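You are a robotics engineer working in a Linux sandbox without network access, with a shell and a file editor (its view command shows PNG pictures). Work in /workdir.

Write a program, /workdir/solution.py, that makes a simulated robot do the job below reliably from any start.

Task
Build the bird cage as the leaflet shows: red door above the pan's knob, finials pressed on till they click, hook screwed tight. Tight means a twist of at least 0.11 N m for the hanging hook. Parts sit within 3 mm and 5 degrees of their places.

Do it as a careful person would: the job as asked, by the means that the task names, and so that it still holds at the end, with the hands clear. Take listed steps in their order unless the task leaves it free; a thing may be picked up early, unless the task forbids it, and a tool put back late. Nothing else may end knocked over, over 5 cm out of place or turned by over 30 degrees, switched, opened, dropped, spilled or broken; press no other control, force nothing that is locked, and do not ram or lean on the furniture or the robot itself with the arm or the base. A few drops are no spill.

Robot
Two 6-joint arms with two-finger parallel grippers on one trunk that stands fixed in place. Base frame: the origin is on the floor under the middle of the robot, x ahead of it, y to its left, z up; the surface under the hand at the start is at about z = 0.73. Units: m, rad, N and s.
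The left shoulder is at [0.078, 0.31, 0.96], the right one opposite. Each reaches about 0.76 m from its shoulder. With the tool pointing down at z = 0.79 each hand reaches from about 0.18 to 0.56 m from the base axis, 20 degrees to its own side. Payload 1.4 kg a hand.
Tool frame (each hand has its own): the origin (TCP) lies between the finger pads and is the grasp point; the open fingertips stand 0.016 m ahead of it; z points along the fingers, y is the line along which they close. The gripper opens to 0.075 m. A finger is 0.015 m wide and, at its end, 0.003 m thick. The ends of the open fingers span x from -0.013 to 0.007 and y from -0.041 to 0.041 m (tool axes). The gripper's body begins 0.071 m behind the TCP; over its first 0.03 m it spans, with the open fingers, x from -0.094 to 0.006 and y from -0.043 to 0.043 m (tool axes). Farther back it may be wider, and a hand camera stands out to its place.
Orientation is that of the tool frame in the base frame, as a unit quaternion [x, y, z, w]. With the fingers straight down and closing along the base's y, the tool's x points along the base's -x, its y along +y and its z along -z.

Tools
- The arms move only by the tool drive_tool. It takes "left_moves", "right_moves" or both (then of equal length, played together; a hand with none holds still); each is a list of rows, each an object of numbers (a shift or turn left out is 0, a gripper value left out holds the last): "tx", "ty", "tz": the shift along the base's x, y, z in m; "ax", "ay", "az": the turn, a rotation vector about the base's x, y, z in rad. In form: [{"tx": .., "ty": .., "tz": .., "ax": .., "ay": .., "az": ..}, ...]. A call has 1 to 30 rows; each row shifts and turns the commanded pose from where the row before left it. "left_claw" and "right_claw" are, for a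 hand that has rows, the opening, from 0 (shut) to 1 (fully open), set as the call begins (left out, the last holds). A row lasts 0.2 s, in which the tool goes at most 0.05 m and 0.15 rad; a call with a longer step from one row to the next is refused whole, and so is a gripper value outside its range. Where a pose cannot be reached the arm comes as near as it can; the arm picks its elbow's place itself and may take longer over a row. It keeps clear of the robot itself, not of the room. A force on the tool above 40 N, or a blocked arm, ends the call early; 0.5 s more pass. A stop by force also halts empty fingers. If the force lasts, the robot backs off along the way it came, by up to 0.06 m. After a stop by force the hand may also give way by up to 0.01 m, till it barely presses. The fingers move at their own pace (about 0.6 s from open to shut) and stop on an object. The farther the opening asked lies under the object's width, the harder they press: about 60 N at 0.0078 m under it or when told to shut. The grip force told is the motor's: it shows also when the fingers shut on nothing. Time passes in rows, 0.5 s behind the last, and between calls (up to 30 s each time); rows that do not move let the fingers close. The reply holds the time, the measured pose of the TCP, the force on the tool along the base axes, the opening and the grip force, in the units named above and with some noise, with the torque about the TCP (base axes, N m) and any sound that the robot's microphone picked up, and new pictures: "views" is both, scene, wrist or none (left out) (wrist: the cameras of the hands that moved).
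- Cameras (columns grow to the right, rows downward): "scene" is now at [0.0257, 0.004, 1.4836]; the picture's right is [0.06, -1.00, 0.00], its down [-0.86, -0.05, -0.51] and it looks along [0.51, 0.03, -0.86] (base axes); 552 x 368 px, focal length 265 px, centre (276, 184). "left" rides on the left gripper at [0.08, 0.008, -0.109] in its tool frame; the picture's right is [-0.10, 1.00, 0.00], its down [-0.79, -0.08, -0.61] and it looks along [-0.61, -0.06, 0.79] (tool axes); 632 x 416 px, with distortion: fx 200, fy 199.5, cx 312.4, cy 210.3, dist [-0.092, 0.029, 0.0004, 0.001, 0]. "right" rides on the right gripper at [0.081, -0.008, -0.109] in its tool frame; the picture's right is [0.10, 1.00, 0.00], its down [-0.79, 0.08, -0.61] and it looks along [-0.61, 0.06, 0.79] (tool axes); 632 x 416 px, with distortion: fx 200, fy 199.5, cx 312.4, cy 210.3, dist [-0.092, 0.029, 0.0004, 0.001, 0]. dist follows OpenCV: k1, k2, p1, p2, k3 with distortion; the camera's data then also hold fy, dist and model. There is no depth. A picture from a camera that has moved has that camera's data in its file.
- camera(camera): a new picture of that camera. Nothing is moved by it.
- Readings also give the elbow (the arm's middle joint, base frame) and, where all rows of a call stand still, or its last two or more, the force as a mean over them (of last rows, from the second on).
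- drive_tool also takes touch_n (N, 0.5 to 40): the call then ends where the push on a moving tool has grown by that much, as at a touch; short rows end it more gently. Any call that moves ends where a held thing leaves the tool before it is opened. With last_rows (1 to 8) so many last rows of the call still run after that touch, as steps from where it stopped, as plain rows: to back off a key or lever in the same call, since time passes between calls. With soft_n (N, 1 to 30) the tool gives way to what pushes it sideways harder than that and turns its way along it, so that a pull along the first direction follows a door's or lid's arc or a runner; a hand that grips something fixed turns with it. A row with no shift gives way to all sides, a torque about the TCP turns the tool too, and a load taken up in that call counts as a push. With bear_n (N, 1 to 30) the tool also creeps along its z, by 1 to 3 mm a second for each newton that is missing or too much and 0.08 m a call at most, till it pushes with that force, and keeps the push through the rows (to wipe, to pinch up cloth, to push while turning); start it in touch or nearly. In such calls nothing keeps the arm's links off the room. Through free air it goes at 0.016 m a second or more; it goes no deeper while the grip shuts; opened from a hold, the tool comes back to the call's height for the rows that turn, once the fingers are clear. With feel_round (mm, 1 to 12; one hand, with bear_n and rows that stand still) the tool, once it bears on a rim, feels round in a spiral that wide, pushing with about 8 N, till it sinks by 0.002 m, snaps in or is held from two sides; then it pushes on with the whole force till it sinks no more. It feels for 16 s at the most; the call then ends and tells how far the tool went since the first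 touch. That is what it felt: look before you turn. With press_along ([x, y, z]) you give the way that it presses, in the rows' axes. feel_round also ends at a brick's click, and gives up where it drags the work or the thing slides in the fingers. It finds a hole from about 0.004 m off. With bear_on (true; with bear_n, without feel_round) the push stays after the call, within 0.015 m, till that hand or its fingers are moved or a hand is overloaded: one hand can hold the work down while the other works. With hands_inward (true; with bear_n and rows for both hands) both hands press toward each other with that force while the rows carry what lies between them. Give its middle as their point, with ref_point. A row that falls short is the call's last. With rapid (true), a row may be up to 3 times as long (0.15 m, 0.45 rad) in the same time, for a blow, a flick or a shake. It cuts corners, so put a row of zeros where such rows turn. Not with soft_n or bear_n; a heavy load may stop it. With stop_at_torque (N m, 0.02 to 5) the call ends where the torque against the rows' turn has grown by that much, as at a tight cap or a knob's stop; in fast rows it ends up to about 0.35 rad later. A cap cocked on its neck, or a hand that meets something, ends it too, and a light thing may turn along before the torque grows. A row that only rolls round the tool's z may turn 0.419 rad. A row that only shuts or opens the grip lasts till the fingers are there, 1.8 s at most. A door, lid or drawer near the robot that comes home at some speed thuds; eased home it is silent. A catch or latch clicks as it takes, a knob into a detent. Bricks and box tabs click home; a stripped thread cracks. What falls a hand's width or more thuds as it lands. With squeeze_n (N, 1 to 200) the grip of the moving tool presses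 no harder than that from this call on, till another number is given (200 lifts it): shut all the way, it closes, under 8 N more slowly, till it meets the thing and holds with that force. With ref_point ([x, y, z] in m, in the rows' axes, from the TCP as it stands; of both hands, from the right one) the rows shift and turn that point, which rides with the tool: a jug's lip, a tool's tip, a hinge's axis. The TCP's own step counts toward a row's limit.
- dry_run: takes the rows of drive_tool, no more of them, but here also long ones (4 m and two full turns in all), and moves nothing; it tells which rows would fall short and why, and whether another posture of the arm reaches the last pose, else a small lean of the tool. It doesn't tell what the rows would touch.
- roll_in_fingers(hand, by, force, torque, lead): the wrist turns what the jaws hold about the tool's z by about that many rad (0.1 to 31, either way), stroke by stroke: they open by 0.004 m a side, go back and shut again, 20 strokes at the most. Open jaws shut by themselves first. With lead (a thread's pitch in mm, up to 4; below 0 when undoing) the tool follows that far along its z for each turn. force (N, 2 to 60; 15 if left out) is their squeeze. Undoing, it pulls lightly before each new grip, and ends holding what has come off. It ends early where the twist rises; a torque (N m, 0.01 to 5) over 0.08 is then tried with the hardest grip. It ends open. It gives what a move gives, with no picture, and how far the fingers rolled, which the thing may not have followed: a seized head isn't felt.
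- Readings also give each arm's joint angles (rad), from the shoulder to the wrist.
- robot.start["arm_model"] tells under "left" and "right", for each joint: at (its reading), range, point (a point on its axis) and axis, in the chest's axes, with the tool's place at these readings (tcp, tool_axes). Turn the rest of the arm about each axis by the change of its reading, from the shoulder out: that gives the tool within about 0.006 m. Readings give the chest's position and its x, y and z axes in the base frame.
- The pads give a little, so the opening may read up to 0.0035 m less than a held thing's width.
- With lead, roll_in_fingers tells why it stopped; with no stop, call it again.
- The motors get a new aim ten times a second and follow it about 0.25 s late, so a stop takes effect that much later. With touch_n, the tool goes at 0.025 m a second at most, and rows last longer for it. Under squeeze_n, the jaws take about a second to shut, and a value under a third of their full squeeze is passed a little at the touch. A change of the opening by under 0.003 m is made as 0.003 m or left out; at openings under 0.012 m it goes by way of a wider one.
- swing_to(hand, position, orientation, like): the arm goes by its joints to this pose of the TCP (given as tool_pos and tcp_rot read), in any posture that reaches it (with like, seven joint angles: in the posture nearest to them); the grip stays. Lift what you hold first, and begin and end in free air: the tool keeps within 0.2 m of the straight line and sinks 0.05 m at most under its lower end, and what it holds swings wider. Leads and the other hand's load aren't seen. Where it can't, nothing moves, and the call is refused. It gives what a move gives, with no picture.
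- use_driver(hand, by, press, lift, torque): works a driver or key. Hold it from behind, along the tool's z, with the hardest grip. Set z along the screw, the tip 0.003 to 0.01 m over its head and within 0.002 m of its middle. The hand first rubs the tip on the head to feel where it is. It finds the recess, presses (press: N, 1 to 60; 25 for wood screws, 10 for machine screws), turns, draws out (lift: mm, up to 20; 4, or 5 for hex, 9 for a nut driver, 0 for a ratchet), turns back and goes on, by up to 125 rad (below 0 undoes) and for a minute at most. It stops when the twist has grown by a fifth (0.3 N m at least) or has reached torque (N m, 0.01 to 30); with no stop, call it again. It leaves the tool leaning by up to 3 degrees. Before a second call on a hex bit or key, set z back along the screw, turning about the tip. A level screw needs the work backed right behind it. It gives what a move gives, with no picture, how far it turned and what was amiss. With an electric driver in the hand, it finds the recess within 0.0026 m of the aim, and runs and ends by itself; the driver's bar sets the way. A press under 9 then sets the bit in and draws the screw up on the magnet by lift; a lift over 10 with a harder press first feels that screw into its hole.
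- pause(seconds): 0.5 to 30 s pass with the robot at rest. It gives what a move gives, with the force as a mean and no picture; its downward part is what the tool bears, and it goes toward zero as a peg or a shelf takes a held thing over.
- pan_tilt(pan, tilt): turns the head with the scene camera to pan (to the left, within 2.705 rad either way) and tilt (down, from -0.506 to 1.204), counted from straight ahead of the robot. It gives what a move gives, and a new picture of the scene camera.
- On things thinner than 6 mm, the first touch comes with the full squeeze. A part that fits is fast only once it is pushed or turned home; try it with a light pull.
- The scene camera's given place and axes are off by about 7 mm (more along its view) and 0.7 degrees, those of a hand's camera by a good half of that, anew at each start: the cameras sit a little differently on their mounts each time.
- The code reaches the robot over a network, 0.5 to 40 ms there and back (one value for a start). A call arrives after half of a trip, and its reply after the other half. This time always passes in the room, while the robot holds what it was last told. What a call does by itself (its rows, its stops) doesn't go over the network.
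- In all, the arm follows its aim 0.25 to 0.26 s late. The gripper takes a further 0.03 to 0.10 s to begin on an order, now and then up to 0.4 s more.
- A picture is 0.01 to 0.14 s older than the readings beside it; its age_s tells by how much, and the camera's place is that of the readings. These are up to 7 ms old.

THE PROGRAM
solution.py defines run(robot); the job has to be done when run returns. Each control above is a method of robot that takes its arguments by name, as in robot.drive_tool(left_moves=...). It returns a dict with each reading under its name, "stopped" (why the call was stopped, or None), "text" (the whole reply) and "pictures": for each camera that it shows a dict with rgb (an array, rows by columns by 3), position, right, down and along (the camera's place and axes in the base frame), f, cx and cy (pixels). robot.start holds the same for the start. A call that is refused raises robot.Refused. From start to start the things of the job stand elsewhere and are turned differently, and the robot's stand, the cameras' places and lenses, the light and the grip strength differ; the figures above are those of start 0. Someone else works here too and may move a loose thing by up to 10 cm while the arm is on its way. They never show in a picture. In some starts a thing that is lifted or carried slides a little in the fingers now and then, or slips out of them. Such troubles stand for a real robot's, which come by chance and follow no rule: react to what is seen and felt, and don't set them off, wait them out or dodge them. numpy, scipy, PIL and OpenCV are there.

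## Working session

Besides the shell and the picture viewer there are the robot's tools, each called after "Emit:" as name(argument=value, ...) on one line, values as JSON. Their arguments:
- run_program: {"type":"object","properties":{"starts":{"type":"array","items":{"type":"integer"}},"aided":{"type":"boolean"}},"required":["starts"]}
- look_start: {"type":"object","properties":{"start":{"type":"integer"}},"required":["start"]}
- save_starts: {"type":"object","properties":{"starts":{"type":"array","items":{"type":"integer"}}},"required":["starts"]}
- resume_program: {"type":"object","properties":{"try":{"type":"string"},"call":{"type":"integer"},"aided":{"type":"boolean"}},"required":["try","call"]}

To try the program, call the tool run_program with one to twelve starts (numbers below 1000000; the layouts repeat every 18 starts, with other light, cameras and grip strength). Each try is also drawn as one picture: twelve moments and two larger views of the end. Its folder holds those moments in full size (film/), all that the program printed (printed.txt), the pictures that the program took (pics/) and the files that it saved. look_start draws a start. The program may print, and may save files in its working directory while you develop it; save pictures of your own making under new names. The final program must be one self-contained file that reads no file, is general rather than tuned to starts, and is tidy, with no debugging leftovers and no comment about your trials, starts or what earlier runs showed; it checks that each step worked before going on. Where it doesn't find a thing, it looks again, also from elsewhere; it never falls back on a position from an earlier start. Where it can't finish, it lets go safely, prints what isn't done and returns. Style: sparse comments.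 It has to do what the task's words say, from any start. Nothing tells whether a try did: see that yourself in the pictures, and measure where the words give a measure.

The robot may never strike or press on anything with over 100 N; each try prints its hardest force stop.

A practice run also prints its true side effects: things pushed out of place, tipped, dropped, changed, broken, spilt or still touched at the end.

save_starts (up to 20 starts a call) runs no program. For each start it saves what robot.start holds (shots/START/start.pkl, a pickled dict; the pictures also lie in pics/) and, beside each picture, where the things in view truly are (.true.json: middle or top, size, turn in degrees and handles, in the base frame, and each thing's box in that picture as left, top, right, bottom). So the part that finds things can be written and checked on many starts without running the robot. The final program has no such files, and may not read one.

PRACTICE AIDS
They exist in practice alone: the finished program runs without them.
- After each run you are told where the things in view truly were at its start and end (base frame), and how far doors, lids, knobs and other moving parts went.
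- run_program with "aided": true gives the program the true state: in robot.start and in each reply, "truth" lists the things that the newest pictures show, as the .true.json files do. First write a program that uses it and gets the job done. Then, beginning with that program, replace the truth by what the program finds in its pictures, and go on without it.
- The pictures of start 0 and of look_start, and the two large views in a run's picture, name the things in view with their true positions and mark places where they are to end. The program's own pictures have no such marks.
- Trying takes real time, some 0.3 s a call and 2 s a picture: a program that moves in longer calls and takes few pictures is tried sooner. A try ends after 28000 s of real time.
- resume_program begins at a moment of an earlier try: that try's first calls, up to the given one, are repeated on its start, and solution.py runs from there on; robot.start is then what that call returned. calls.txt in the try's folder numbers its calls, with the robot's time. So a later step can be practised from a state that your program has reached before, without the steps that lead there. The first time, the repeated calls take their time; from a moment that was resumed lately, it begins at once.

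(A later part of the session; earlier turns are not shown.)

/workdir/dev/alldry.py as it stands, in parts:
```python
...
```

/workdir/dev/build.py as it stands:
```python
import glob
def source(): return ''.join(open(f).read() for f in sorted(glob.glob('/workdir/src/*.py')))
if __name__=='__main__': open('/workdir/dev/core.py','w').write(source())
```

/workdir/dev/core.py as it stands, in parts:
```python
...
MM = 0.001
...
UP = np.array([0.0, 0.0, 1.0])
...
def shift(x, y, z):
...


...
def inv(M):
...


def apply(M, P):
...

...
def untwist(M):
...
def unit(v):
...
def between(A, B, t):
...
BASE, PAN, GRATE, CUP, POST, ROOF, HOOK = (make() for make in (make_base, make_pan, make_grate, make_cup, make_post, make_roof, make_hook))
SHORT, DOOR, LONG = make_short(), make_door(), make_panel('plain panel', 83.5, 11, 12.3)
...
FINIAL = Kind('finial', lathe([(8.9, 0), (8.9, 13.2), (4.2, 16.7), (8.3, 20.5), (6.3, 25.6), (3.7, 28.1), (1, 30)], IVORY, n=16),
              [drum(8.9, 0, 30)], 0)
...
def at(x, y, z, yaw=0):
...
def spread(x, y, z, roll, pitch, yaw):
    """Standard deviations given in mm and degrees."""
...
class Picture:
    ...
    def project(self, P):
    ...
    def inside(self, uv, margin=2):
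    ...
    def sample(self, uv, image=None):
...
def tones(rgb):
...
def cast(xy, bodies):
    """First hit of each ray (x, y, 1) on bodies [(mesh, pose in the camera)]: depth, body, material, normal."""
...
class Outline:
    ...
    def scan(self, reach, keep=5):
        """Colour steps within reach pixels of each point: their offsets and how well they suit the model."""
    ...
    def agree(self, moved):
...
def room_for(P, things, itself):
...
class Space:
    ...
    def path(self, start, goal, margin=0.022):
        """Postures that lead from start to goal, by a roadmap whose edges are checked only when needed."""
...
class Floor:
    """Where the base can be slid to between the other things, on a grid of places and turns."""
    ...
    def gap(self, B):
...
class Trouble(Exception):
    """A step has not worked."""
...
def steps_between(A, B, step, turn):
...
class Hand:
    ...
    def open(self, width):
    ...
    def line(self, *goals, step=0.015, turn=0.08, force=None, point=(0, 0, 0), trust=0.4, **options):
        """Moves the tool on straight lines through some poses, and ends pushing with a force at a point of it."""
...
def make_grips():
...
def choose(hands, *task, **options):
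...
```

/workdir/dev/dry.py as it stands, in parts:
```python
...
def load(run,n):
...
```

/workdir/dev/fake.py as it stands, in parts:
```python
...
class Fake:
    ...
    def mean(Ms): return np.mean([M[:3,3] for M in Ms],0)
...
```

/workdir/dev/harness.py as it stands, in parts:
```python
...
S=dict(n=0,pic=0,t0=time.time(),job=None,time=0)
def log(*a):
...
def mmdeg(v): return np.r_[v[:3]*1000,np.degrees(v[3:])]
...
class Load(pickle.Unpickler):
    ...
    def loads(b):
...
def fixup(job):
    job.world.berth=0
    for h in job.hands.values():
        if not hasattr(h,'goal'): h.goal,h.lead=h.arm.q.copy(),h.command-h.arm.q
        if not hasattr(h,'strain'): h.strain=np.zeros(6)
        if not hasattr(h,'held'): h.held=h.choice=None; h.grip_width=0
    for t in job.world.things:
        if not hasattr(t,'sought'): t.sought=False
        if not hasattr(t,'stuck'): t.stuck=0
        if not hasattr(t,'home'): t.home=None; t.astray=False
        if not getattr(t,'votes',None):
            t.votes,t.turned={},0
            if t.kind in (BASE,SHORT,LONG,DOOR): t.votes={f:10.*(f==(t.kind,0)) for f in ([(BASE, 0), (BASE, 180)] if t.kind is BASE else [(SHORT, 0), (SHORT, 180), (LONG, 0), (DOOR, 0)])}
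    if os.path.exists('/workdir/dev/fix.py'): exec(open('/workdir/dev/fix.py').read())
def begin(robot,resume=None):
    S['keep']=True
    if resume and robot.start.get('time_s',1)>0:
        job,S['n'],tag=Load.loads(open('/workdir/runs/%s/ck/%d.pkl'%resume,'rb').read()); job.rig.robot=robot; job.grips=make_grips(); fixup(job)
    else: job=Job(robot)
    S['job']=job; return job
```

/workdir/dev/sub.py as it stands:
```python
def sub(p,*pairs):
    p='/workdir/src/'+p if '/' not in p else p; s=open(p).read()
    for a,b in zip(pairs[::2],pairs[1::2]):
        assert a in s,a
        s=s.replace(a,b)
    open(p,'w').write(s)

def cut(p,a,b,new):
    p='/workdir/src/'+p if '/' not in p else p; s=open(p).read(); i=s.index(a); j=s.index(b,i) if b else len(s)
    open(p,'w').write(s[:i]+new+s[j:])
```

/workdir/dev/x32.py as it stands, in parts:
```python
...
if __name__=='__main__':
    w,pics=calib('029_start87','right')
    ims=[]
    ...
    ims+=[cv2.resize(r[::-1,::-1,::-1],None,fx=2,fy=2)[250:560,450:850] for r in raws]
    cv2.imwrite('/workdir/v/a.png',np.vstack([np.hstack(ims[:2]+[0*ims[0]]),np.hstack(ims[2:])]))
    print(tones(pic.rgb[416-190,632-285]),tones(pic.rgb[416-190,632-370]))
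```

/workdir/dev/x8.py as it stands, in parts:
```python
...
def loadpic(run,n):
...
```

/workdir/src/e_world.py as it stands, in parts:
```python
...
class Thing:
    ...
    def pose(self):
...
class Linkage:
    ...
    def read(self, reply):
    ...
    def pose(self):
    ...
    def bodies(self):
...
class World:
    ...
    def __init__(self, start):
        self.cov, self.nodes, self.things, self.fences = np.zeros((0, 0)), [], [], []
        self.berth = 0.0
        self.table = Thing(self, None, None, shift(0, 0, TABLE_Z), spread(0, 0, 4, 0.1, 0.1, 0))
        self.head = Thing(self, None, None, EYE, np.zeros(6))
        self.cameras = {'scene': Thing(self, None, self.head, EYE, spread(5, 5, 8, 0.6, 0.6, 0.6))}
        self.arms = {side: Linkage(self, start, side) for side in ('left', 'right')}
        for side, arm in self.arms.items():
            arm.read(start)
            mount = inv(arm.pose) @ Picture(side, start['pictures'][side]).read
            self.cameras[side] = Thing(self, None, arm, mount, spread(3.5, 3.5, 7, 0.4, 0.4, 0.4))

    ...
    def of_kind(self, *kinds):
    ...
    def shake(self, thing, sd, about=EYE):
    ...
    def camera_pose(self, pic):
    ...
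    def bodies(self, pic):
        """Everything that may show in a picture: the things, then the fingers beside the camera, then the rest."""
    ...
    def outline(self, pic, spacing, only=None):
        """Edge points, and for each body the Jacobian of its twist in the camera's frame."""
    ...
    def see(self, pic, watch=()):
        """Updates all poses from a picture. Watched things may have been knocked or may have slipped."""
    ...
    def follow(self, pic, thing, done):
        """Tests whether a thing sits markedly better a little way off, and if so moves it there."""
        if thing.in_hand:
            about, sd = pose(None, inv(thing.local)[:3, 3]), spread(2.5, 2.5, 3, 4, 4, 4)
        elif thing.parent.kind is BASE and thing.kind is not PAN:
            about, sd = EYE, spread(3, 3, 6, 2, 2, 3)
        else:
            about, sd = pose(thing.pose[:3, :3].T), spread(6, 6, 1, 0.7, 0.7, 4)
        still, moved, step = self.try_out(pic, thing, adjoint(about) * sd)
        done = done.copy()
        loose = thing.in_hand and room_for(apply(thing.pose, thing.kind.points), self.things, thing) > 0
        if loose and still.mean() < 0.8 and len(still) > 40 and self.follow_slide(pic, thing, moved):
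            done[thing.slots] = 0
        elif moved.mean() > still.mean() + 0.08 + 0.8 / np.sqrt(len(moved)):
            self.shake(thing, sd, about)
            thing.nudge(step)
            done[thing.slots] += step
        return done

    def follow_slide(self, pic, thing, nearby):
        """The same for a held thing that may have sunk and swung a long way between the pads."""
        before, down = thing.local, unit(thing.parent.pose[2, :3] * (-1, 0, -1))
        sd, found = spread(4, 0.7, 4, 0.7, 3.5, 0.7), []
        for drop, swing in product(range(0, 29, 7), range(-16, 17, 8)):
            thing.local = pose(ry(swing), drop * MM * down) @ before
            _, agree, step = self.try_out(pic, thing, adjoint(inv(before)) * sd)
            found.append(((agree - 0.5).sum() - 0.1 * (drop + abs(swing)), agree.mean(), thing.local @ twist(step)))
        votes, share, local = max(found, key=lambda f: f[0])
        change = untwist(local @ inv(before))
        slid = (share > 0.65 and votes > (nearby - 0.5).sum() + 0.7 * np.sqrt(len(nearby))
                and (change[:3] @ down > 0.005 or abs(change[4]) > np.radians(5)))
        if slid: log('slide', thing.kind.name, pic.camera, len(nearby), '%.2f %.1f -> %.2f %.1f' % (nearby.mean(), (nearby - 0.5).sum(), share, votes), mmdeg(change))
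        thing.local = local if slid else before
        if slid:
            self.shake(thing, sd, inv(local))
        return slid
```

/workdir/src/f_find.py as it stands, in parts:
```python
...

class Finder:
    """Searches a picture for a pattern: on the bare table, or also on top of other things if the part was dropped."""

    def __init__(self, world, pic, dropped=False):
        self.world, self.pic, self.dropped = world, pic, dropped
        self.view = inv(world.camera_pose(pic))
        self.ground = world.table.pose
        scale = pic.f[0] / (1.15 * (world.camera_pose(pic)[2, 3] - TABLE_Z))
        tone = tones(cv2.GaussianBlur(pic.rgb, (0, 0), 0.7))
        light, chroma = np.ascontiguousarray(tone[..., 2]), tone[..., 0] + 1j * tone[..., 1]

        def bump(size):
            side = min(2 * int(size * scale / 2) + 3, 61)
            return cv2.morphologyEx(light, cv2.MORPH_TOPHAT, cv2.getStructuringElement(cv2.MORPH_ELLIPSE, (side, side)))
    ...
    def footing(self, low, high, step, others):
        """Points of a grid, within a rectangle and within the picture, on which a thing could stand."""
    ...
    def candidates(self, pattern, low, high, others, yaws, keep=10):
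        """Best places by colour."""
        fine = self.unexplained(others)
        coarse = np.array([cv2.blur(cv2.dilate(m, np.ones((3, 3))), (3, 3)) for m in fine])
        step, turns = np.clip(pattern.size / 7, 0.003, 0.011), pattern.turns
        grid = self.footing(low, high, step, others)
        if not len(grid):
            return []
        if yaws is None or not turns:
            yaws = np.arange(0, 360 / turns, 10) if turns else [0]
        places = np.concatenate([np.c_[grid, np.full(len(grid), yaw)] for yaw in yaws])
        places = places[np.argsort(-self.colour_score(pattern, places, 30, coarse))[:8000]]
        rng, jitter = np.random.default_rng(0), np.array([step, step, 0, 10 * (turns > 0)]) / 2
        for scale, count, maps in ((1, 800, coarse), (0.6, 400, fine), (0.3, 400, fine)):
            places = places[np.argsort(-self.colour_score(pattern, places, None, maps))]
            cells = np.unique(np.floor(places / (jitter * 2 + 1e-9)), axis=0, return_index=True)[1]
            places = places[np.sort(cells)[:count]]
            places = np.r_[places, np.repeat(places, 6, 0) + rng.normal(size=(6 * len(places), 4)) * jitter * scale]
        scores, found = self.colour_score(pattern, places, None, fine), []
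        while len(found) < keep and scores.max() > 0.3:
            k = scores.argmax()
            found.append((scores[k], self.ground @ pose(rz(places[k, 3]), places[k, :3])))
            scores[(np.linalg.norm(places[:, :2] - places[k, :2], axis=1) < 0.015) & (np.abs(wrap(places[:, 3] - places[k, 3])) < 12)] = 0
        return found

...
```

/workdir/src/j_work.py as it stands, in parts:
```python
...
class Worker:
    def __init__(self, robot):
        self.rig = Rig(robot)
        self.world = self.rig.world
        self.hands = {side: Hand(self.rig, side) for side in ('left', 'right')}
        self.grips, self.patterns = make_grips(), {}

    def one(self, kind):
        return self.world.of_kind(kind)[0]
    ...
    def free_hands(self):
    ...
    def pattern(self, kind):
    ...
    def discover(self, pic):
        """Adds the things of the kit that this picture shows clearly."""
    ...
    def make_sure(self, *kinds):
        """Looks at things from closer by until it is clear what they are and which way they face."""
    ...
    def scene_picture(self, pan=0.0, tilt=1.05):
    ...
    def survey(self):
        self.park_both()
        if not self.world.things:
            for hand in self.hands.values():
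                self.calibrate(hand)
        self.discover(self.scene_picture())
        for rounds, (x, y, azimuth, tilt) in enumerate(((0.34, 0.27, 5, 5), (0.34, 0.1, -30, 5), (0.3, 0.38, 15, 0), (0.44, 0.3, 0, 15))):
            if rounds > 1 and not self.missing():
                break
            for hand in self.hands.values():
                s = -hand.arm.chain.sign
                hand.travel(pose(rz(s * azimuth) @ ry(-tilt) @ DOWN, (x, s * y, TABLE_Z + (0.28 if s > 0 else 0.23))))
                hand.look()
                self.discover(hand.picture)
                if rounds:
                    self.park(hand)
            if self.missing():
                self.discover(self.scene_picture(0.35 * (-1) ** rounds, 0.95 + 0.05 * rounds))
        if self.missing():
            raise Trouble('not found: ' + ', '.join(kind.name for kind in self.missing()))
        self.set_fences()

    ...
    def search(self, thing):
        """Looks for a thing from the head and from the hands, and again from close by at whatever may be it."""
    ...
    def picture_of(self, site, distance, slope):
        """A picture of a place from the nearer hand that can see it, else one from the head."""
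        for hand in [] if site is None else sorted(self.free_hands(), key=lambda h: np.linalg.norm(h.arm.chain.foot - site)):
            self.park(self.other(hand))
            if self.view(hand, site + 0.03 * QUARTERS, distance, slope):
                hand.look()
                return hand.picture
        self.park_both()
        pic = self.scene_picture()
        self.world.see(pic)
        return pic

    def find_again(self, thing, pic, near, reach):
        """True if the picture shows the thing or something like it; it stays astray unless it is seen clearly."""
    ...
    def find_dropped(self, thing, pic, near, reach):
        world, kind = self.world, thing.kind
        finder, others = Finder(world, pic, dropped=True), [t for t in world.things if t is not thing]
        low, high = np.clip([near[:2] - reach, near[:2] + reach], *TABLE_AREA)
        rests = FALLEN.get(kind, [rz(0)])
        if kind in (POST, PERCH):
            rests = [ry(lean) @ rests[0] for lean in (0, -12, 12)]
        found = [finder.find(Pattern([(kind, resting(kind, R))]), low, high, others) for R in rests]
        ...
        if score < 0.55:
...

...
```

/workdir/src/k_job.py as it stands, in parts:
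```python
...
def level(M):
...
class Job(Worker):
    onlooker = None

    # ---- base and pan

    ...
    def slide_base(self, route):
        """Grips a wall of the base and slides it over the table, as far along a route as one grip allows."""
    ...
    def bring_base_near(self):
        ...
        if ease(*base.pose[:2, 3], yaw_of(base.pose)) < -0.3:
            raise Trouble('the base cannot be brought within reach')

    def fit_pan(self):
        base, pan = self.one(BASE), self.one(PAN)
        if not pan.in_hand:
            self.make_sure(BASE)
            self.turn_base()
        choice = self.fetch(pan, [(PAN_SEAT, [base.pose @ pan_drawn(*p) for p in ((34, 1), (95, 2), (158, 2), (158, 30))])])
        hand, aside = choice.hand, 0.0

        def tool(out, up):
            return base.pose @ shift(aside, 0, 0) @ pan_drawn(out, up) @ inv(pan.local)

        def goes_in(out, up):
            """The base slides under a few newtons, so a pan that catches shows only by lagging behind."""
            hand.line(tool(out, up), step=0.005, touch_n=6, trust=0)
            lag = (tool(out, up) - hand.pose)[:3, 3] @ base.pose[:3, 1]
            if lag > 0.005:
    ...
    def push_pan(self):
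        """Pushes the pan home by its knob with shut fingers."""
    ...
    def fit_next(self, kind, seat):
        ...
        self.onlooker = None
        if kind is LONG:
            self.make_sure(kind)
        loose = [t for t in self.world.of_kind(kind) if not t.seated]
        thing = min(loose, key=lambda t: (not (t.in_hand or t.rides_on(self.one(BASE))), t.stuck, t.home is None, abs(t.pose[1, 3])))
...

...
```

```bash
cd /workdir && python3 - <<'EOF'
import sys; sys.path.insert(0,'dev')
from sub import *
sub('e_world.py',"spread(5, 5, 8, 0.6, 0.6, 0.6))}","spread(6, 6, 11, 0.6, 0.6, 0.6))}")
EOF
cat > dev/x34.py <<'EOF'
from x8 import *
import core,harness; core.log=lambda *a:None
def profile(w,pic,t,ds):
    L=t.local; out=[]
    for d in ds:
        t.local=L@shift(0,0,-d*MM)
        o=w.outline(pic,1.5,[t])
        if not len(o.uv): out.append((0,0,0)); continue
        o.scan(4); a=o.agree(np.zeros(len(o.uv)))
        axis=(inv(w.camera_pose(pic))@t.pose)[:3,2]
        g=np.abs(o.gain[:,:3]@axis)/np.linalg.norm(o.gain[:,:3],axis=1)
        k=g>0.3
        out.append(((a-0.5).sum(),(a[k]-0.3).sum(),k.sum()))
    t.local=L; return np.array(out)
if __name__=='__main__':
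  ds=np.arange(-6,36,1.0)
  for run in sorted(sum((glob.glob('/workdir/runs/%s*'%r) for r in sys.argv[1].split()),[])):
    run=os.path.basename(run); tr=open(f'/workdir/runs/{run}/trace.txt').read(); line=[]
    for n in sorted({int(m) for m in re.findall(r'\[(\d+)\] see (?:left|right).* post:',tr)}):
        if n>int(sys.argv[2]): continue
        w,pic,watch=loadpic(run,n); t=[t for t in watch if t.kind is POST and t.in_hand]
        if not t: continue
        t=t[0]; harness._see(w,pic,[])
        p=profile(w,pic,t,ds); near=np.abs(ds)<=3; far=ds>5
        a,e=p[:,0],p[:,1]
        if e[far].max()>e[near].max()-3 or a[far].max()>a[near].max()+5: print(run,n,'all %.0f -> %.0f @%d'%(a[near].max(),a[far].max(),ds[far][a[far].argmax()]),'ends %.1f -> %.1f @%d n=%d'%(e[near].max(),e[far].max(),ds[far][e[far].argmax()],p[6,2]),'inside' if room_for(apply(t.pose,t.kind.points),w.things,t)<=0 else '')
        else: line.append(e[near].max()-e[far].max())
    print(run,len(line),'clear; least margin %.1f median %.1f'%(min(line),np.median(line)) if line else '')
EOF
python3 dev/build.py; cd dev; export OMP_NUM_THREADS=1; (python3 x34.py 029_start9 300 > /tmp/a1 &  python3 x34.py "029_start8 026_start7[2-5]" 300 > /tmp/a2; wait); cat /tmp/a1 /tmp/a2 | cut -c5-
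```

```text
start90 195 all 45 -> 52 @35 ends 7.7 -> 0.0 @6 n=11 inside
start90 269 all 73 -> 65 @35 ends 3.7 -> 1.3 @7 n=10 inside
start90 19 clear; least margin 4.1 median 10.0
start91 175 all -26 -> -3 @22 ends -9.9 -> -2.8 @11 n=38 
start91 177 all 79 -> 116 @14 ends -10.2 -> 5.6 @15 n=38 
start91 201 all 8 -> 22 @19 ends -4.6 -> 0.7 @19 n=19 
start91 203 all 89 -> 108 @19 ends -4.7 -> 1.0 @19 n=20 
start91 205 all 69 -> 89 @19 ends -4.7 -> 0.9 @19 n=20 
start91 210 all 76 -> 87 @34 ends -2.5 -> -1.4 @20 n=11 inside
start91 212 all 73 -> 88 @19 ends -1.8 -> 0.0 @19 n=11 inside
start91 214 all 75 -> 89 @19 ends -1.7 -> 1.5 @19 n=11 inside
start91 217 all 66 -> 83 @18 ends -5.0 -> 0.0 @18 n=20 
start91 224 all 76 -> 85 @17 ends -2.6 -> -1.1 @17 n=11 inside
start91 226 all 77 -> 87 @17 ends -2.7 -> -1.1 @17 n=11 inside
start91 229 all 98 -> 110 @17 ends -4.9 -> 0.6 @17 n=20 
start91 234 all 71 -> 77 @35 ends -2.4 -> -4.2 @19 n=11 inside
start91 236 all 72 -> 83 @17 ends -2.0 -> -1.2 @17 n=11 inside
start91 238 all 74 -> 86 @34 ends -2.2 -> -1.0 @17 n=11 inside
start91 241 all 93 -> 110 @16 ends -4.5 -> -0.0 @16 n=20 
start91 246 all 69 -> 71 @17 ends -2.3 -> -1.3 @20 n=10 inside
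start91 248 all 65 -> 74 @34 ends -2.0 -> -0.3 @17 n=11 inside
start91 250 all 66 -> 78 @35 ends -1.9 -> 1.1 @17 n=10 inside
start91 253 all 33 -> 42 @17 ends -2.8 -> -0.4 @16 n=19 
start91 258 all 68 -> 82 @16 ends 1.9 -> -1.2 @16 n=11 
start91 261 all 49 -> 56 @13 ends 2.3 -> 0.3 @14 n=19 
start91 268 all -24 -> -13 @17 ends -4.9 -> -0.2 @17 n=20 
start91 272 all -3 -> 13 @18 ends -4.8 -> 0.1 @19 n=17 
start91 276 all -29 -> -13 @19 ends -4.8 -> 0.8 @19 n=17 
start91 280 all -35 -> -18 @20 ends -4.5 -> -0.2 @20 n=20 
start91 284 all 2 -> 18 @20 ends -4.7 -> 0.6 @20 n=20 
start91 288 all 3 -> 19 @22 ends -4.6 -> -1.0 @22 n=20 
start91 296 all -30 -> -15 @20 ends -4.7 -> 1.6 @20 n=20 
start91 300 all -37 -> -26 @23 ends -4.2 -> -0.8 @23 n=21 
start91 5 clear; least margin 4.8 median 7.1
start92 246 all 25 -> 23 @6 ends 2.1 -> 0.0 @6 n=10 inside
start92 19 clear; least margin 3.1 median 10.6
start93 291 all 43 -> 32 @19 ends 3.5 -> 4.3 @19 n=10 inside
start93 21 clear; least margin 6.8 median 13.5
start94 199 all 15 -> 58 @24 ends -8.7 -> -1.1 @24 n=39 
start94 20 clear; least margin 6.0 median 13.6
start95 199 all 79 -> 64 @6 ends 6.3 -> 5.2 @23 n=10 inside
start95 225 all 63 -> 53 @6 ends 5.0 -> 2.9 @6 n=8 inside
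start95 18 clear; least margin 4.5 median 12.3
start72 14 clear; least margin 4.3 median 12.4
start73 275 all 69 -> 68 @19 ends 6.7 -> 4.6 @18 n=10 inside
start73 21 clear; least margin 3.1 median 8.4
start74 15 clear; least margin 7.3 median 12.7
start75 20 clear; least margin 3.8 median 11.9
start84 252 all -1 -> 4 @34 ends 5.1 -> -6.4 @20 n=11 inside
start84 275 all 100 -> 84 @19 ends 1.3 -> 1.9 @27 n=34 inside
start84 277 all 93 -> 82 @10 ends 0.5 -> -0.7 @27 n=39 inside
start84 19 clear; least margin 3.0 median 10.7
start85 220 all 27 -> 38 @35 ends 5.4 -> 0.0 @6 n=15 inside
start85 269 all 78 -> 75 @12 ends 5.7 -> 2.9 @13 n=10 inside
start85 18 clear; least margin 3.4 median 9.5
start86 259 all 102 -> 76 @7 ends 5.5 -> 7.0 @23 n=10 inside
start86 261 all 96 -> 77 @7 ends 1.6 -> 5.1 @25 n=15 inside
start86 18 clear; least margin 8.6 median 13.7
start87 219 all 86 -> 72 @6 ends 3.1 -> 4.0 @28 n=35 inside
start87 221 all 78 -> 70 @8 ends 3.5 -> 2.2 @27 n=34 inside
start87 238 all 123 -> 105 @6 ends 7.2 -> 4.3 @27 n=49 
start87 245 all 104 -> 91 @7 ends 4.7 -> 1.9 @27 n=39 inside
start87 269 all 98 -> 83 @26 ends 7.9 -> 9.3 @26 n=34 inside
start87 17 clear; least margin 3.2 median 13.4
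start88 228 all 12 -> 13 @17 ends 0.8 -> -2.0 @18 n=31 inside
start88 230 all -4 -> 8 @17 ends -2.4 -> -3.3 @16 n=31 inside
start88 18 clear; least margin 4.3 median 9.4
start89 231 all 100 -> 94 @20 ends 6.5 -> 5.0 @26 n=42 
start89 238 all 92 -> 98 @22 ends 6.6 -> 1.7 @26 n=34 inside
start89 284 all 71 -> 76 @17 ends 6.8 -> 3.1 @17 n=10 inside
start89 13 clear; least margin 3.8 median 9.5
```

```bash
cd /workdir && cat > dev/x35.py <<'EOF'
from x8 import *
def changed(first,pic):
    a,b=(tones(cv2.GaussianBlur(p.rgb,(0,0),1)) for p in (first,pic)); k=np.ones((3,3))
    return np.maximum(b-cv2.dilate(a,k),cv2.erode(a,k)-b).max(2)
ims=[]
for run,n in (('029_start92',544),('029_start87',603),('029_start94',618),('029_start88',503),('026_start79',515),('026_start82',None)):
    tr=open(f'/workdir/runs/{run}/trace.txt').read(); ns=[int(m) for m in re.findall(r'\[(\d+)\] see scene',tr)]
    if n not in ns: n=[int(m) for m in re.findall(r'\[(\d+)\] find dropped \w+ scene',tr)][0]
    first=loadpic(run,ns[0])[1]; pic=loadpic(run,n)[1]; d=changed(first,pic)
    im=pic.raw[:,:,::-1].copy(); im[d>0.05]=(255,0,0); im[d>0.1]=(0,0,255)
    print(run,n,mmdeg(untwist(inv(first.read)@pic.read)))
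    ims.append(cv2.resize(im[40:260,110:460],None,fx=1.4,fy=1.4,interpolation=cv2.INTER_NEAREST))
cv2.imwrite('/workdir/v/a.png',np.vstack([np.hstack(ims[:3]),np.hstack(ims[3:])]))
EOF
cd dev; python3 x35.py
```

```text
029_start92 544 [ 0.1 -0.   0.  -0.   0.   0. ]
029_start87 603 [ 0.  0.  0. -0. -0. -0.]
029_start94 618 [0. 0. 0. 0. 0. 0.]
029_start88 503 [ 0.  0.  0.  0.  0. -0.]
026_start79 515 [ 0.  0.  0. -0. -0. -0.]
026_start82 406 [ 0.  0.  0.  0. -0. -0.]
```

View /workdir/v/a.png

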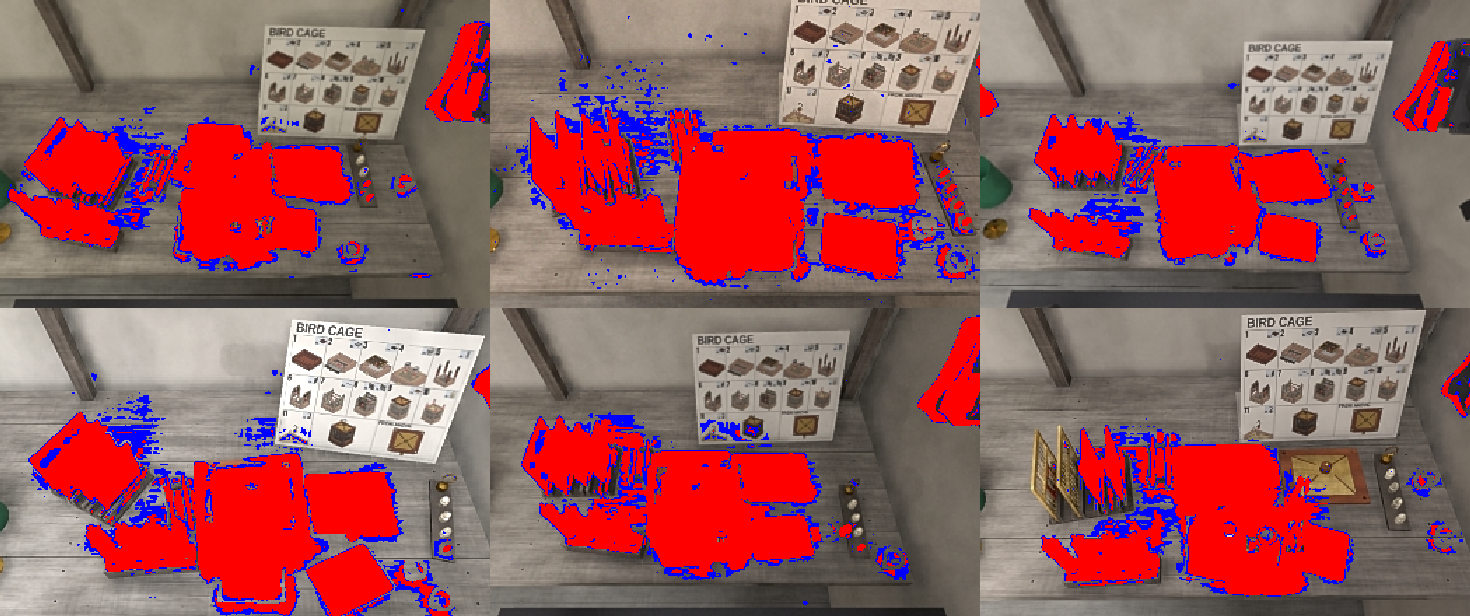

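```bash
cd /workdir/dev && python3 - <<'EOF'
from x8 import *
run='029_start92'; tr=open(f'/workdir/runs/{run}/trace.txt').read(); ns=[int(m) for m in re.findall(r'\[(\d+)\] see scene',tr)]
ims=[cv2.resize(loadpic(run,n)[1].raw[120:270,230:450,::-1],None,fx=3,fy=3,interpolation=cv2.INTER_CUBIC) for n in (ns[0],544)]
cv2.imwrite('/workdir/v/a.png',np.hstack(ims))
w,pic,_=loadpic(run,544); print([(t.kind.name,np.round(t.pose[:3,3]*1000)) for t in w.of_kind(FINIAL,STRIP)])
EOF
grep -o "finial[^;]*" /workdir/runs/029_start92/*.txt | grep middle | head -12; ls /workdir/runs/029_start92
```

```text
[('strip', array([ 530., -385.,  727.])), ('finial', array([466., -85., 923.])), ('finial', array([ 542., -235.,  895.])), ('finial', array([ 527., -385.,  735.])), ('finial', array([ 569., -387.,  734.]))]
calls.txt
ck
film
film.png
ov
pics
printed.txt
solution.py
trace.txt
```

View /workdir/v/a.png

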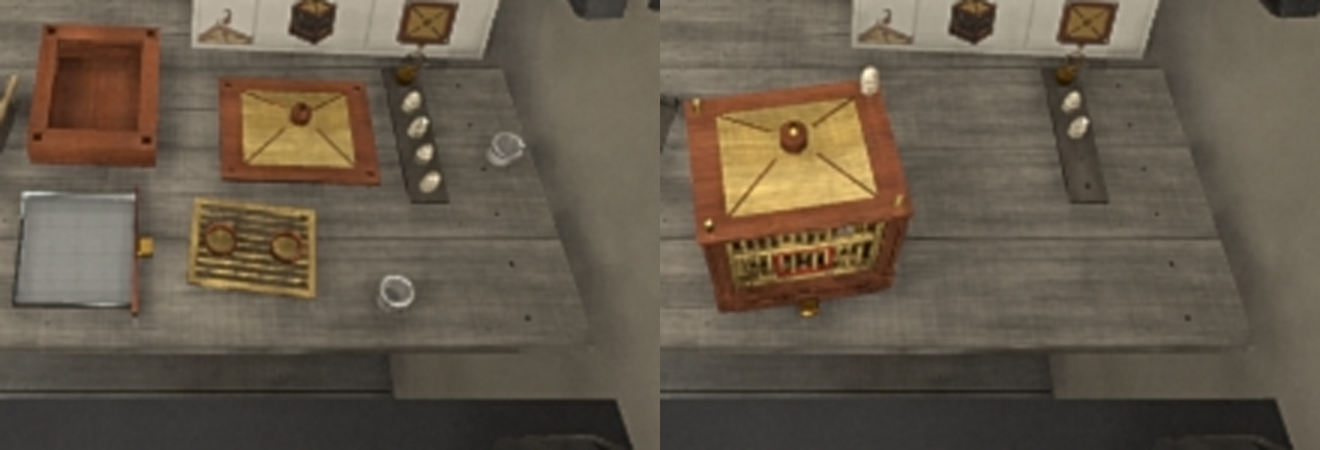

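```bash
cd /workdir && python3 - <<'EOF'
import sys; sys.path.insert(0,'dev')
from sub import *
sub('e_world.py',
"""        if loose and still.mean() < 0.8 and len(still) > 40 and self.follow_slide(pic, thing, moved):
""","""        if loose and (still.mean() < 0.8 and len(still) > 40 and self.follow_slide(pic, thing, moved)
                      or thing.kind is POST and self.follow_lengthwise(pic, thing)):
""",
"""            self.shake(thing, sd, inv(local))
        return slid
""","""            self.shake(thing, sd, inv(local))
        return slid

    def follow_lengthwise(self, pic, thing):
        \"\"\"A post that has sunk along its length shows it only at its ends, so these count for more.\"\"\"
        before, axis = thing.local, (inv(self.camera_pose(pic)) @ thing.pose)[:3, 2]
        drops, votes = np.arange(-3, 32, 1.5), []
        for drop in drops:
            thing.local = before @ at(0, 0, -drop)
            o = self.outline(pic, 1.5, [thing])
            if len(o.uv) < 100:
                thing.local = before
                return False
            o.scan(4)
            agree, ends = o.agree(np.zeros(len(o.uv))), np.abs(unit(o.gain[:, :3]) @ axis) > 0.3
            votes.append((agree - 0.5).sum() + 2 * (agree[ends] - 0.3).sum())
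        slid = max(votes) > max(votes[:5]) + 10
        if slid: log('lengthwise', pic.camera, drops[np.argmax(votes)], max(votes) - max(votes[:5]))
        thing.local = before @ at(0, 0, -drops[np.argmax(votes)] * slid)
        self.shake(thing, slid * spread(1, 1, 3, 0.7, 0.7, 0))
        return slid
""")
sub('f_find.py',
'''class Finder:
    """Searches a picture for a pattern: on the bare table, or also on top of other things if the part was dropped."""

    def __init__(self, world, pic, dropped=False):
        self.world, self.pic, self.dropped = world, pic, dropped
''','''class Changes:
    """Where a dropped part can lie: where the head's picture differs from its first one, or where the head cannot see."""

    def __init__(self, world, first, pic):
        self.pic, self.view, self.bodies = pic, inv(world.camera_pose(pic)), world.bodies(pic)
        a, b = (tones(cv2.GaussianBlur(p.rgb, (0, 0), 1)) for p in (first, pic))
        same = np.maximum(b - cv2.dilate(a, None), cv2.erode(a, None) - b).max(2) < 0.08
        self.distance = cv2.distanceTransform(same.astype(np.uint8), cv2.DIST_L2, 3)

    def allow(self, P, size):
        P = apply(self.view, P + 0.008 * UP)
        uv, hidden = self.pic.project(P), cast(P[:, :2] / P[:, 2:], self.bodies)[0] < P[:, 2] - 0.01
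        return hidden | ~self.pic.inside(uv) | (self.pic.sample(uv, self.distance) < size * self.pic.f[0] / P[:, 2])


class Finder:
    """Searches a picture for a pattern: on the bare table, or also on top of other things if given the changes since a drop."""

    def __init__(self, world, pic, changes=None):
        self.world, self.pic, self.changes, self.dropped = world, pic, changes, changes is not None
''',
"""        grid = self.footing(low, high, step, others)
""","""        grid = self.footing(low, high, step, others)
        if self.dropped:
            grid = grid[self.changes.allow(apply(self.ground, grid), pattern.size) if len(grid) else []]
""")
sub('j_work.py',"Finder(world, pic, dropped=True)","Finder(world, pic, self.changes)",
"""        self.grips, self.patterns = make_grips(), {}
""","""        self.grips, self.patterns = make_grips(), {}
        self.first_picture = self.changes = None
""",
"""        self.discover(self.scene_picture())
""","""        self.first_picture = self.scene_picture()
        self.discover(self.first_picture)
""",
"""        self.world.see(pic)
        return pic
""","""        self.world.see(pic)
        self.changes = Changes(self.world, self.first_picture, pic)
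        return pic
""")
sub('k_job.py',"    onlooker = None\n\n","    onlooker = site = None\n\n",
"""            raise Trouble('the base cannot be brought within reach')
""","""            raise Trouble('the base cannot be brought within reach')
        self.site = level(base.pose)

    def keep_base_in_place(self):
        \"\"\"Slides the base back if it has been pushed away, as long as a hand can get at its walls.\"\"\"
        base = self.one(BASE)
        off = untwist(inv(self.site) @ base.pose)
        if np.linalg.norm(off[:2]) < 0.03 and abs(off[5]) < np.radians(12):
            return
        count, floor = steps_between(base.pose, self.site, 0.04, 0.27), Floor(self.world, base, self.front)
        route = [between(base.pose, self.site, (k + 1) / count) for k in range(count)]
        log('base off', mmdeg(off), [round(floor.gap(X), 3) for X in route])
        if (min(map(floor.gap, route)) >= min(floor.gap(base.pose), 0.005) - 0.002
                and choose(self.free_hands(), base, self.grips[BASE], [base.pose], [(None, route[:1])])):
            self.one(PAN).seated = False
            self.slide_base(route)
""",
"""        if kind is LONG:
            self.make_sure(kind)
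""","""        if kind not in (FINIAL, HOOK):
            self.keep_base_in_place()
        if not self.one(PAN).seated:
            self.push_pan()
        if kind is LONG:
            self.make_sure(kind)
""")
sub('dev/harness.py',"    job.world.berth=0\n","""    job.world.berth=0
    for a in job.world.arms.values(): a.fit=a.points=0
    job.changes=None
    if S.get('from'):
        run='/workdir/runs/'+S['from']
        while os.path.exists(run+'/parent.txt'): run='/workdir/runs/'+open(run+'/parent.txt').read()
        n=int(re.search(r'\\[(\\d+)\\] see scene',open(run+'/trace.txt').read())[1])
        _,cam,data,_=Load.loads(pickle.load(open(f'{run}/ov/{n}.pkl','rb'))); job.first_picture=Picture(cam,data)
        open('parent.txt','w').write(S['from'])
""","        job,S['n'],tag=Load","        S['from']=resume[0]; job,S['n'],tag=Load")
EOF
sed -n 1,200p dev/dry.py | grep -n "scene_picture\|first_picture\|picture_of\|def \|Finder" | head -30
```

```text
7:def load(run,n):
12:def follow(self,Q,pauses=(),trust=1,push=None,width=None,**k):
17:def drive(self,rows,width=None,**k):
26:def look(self,*w):
28:def tell_apart(self,pic):
33:def go(job,stop=99):
```

```bash
cd /workdir && python3 dev/build.py && cat dev/cfg.txt && cat dev/harness.py && cat dev/ad.sh
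```

```text
dict()
"""Development wrapper: tracing, overlays, checkpoints."""
import sys,pickle,time,os,traceback,re
sys.path.insert(0,'/workdir/dev')
import core
from core import *
np.set_printoptions(suppress=True,linewidth=200,precision=1)
S=dict(n=0,pic=0,t0=time.time(),job=None,time=0)
def log(*a):
    with open('trace.txt','a') as f: print(f"[{S['n']}]",*a,file=f)
core.log=log
def mmdeg(v): return np.r_[v[:3]*1000,np.degrees(v[3:])]
core.mmdeg=mmdeg
def overlay(w,pic):
    raw=pic.raw; im=cv2.resize(raw[:,:,::-1],None,fx=2,fy=2,interpolation=cv2.INTER_CUBIC)
    im=(255*(im/255.)**0.8).astype(np.uint8); o=w.outline(pic,4)
    if len(o.uv):
        o.scan(4); a=o.agree(np.zeros(len(o.uv)))
        for uv,g in zip(o.uv,a): cv2.circle(im,tuple(np.round(((uv+.5)*2-.5)*8).astype(int)),5,(0,255,0) if g>.5 else (255,0,255),-1,cv2.LINE_AA,3)
    return im if pic.camera=='scene' else im[::-1,::-1]
_pi=Picture.__init__
def pi(self,camera,data): _pi(self,camera,data); self.raw=data['rgb']; self.data={k:v for k,v in data.items()}
Picture.__init__=pi
_see=World.see
def see(self,pic,watch=()):
    before={t:t.local for t in self.things}; cam=self.camera_pose(pic)
    os.makedirs('ov',exist_ok=True)
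    if S.get('keep'): pickle.dump((Dump.dumps((self,pic.camera,pic.data,watch))),open(f"ov/{S['n']}.pkl",'wb'))
    r=_see(self,pic,watch)
    e=mmdeg(untwist(inv(cam)@self.camera_pose(pic)))
    log('see',pic.camera,'inn %.1f %.2f'%(np.linalg.norm(e[:3]),np.linalg.norm(e[3:])),*[f"{t.kind.name}:{t.fit:.2f}/{t.points} {mmdeg(untwist(inv(before[t])@t.local))}" for t in watch])
    cv2.imwrite(f"ov/{S['n']}.jpg",overlay(self,pic),[1,88]); return r
World.see=see
_call=Rig.call
def call(self,name,**k):
    S['n']+=1; r=_call(self,name,**k); S['time']=r.get('time_s',S['time'])
    if 'truth' in r: S['truth']=r['truth']
    if name!='camera':
        h='left' if 'left_moves' in k or k.get('hand')=='left' else 'right'
        extra=[l for l in r['text'].split('\n') if not re.match(r'(time_s|left_|right_|chest|head pan|(left|right) joints allow)',l)]
        log(name,h[0],len(k.get(h+'_moves',())),{a:(round(b,2) if isinstance(b,float) else b) for a,b in k.items() if 'moves' not in a and a!='views'} or '','t',S['time'],'F',r.get(h+'_force'),'w %.1f'%(1000*r.get(h+'_gripper_width',0)),*extra)
    return r
Rig.call=call
KINDS={k:v for k,v in vars(core).items() if isinstance(v,Kind)}
class Dump(pickle.Pickler):
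    def persistent_id(self,o):
        if isinstance(o,Kind):
            for k,v in KINDS.items():
                if v is o: return k
        if isinstance(o,(Picture,)) or (S['job'] is not None and o is S['job'].rig.robot): return 'none'
    @staticmethod
    def dumps(o):
        import io; f=io.BytesIO(); Dump(f).dump(o); return f.getvalue()
class Load(pickle.Unpickler):
    def persistent_load(self,p): return KINDS.get(p)
    @staticmethod
    def loads(b):
        import io; return Load(io.BytesIO(b)).load()
def checkpoint(job,tag):
    os.makedirs('ck',exist_ok=True); rep=job.rig.reply; job.rig.reply=None; pat=job.patterns; job.patterns={}
    open(f"ck/{S['n']}.pkl",'wb').write(Dump.dumps((job,S['n'],tag))); job.rig.reply=rep; job.patterns=pat
    log('== checkpoint',tag,'real %.0f'%(time.time()-S['t0']))
core.checkpoint=checkpoint
def truth_of(job):
    out=[]
    for t in (S.get('truth') or {}).get('things',[]) if isinstance(S.get('truth'),dict) else (S.get('truth') or []):
        out.append('%s %s %s'%(t['name'],np.round(np.array(t['centre'])*1000).astype(int).tolist(),t.get('size')))
    return out
_fa=Worker.find_again
def fa(self,thing,pic,*a):
    r=_fa(self,thing,pic,*a)
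    if pic.camera=='scene': log('truth',[l for l in truth_of(self) if thing.kind.name.split()[-1] in l])
    return r
Worker.find_again=fa
def fixup(job):
    job.world.berth=0
    for a in job.world.arms.values(): a.fit=a.points=0
    job.changes=None
    if S.get('from'):
        run='/workdir/runs/'+S['from']
        while os.path.exists(run+'/parent.txt'): run='/workdir/runs/'+open(run+'/parent.txt').read()
        n=int(re.search(r'\[(\d+)\] see scene',open(run+'/trace.txt').read())[1])
        _,cam,data,_=Load.loads(pickle.load(open(f'{run}/ov/{n}.pkl','rb'))); job.first_picture=Picture(cam,data)
        open('parent.txt','w').write(S['from'])
    for h in job.hands.values():
        if not hasattr(h,'goal'): h.goal,h.lead=h.arm.q.copy(),h.command-h.arm.q
        if not hasattr(h,'strain'): h.strain=np.zeros(6)
        if not hasattr(h,'held'): h.held=h.choice=None; h.grip_width=0
    for t in job.world.things:
        if not hasattr(t,'sought'): t.sought=False
        if not hasattr(t,'stuck'): t.stuck=0
        if not hasattr(t,'home'): t.home=None; t.astray=False
        if not getattr(t,'votes',None):
            t.votes,t.turned={},0
            if t.kind in (BASE,SHORT,LONG,DOOR): t.votes={f:10.*(f==(t.kind,0)) for f in ([(BASE, 0), (BASE, 180)] if t.kind is BASE else [(SHORT, 0), (SHORT, 180), (LONG, 0), (DOOR, 0)])}
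    if os.path.exists('/workdir/dev/fix.py'): exec(open('/workdir/dev/fix.py').read())
def begin(robot,resume=None):
    S['keep']=True
    if resume and robot.start.get('time_s',1)>0:
        S['from']=resume[0]; job,S['n'],tag=Load.loads(open('/workdir/runs/%s/ck/%d.pkl'%resume,'rb').read()); job.rig.robot=robot; job.grips=make_grips(); fixup(job)
    else: job=Job(robot)
    S['job']=job; return job
(python3 dev/alldry.py "$1[0::2]" $2 > /tmp/a.txt 2>&1 &  sleep 3; python3 dev/alldry.py "$1[1::2]" $2 > /tmp/b.txt 2>&1; wait); cat /tmp/a.txt /tmp/b.txt | cut -c1-220 | sort -n
```

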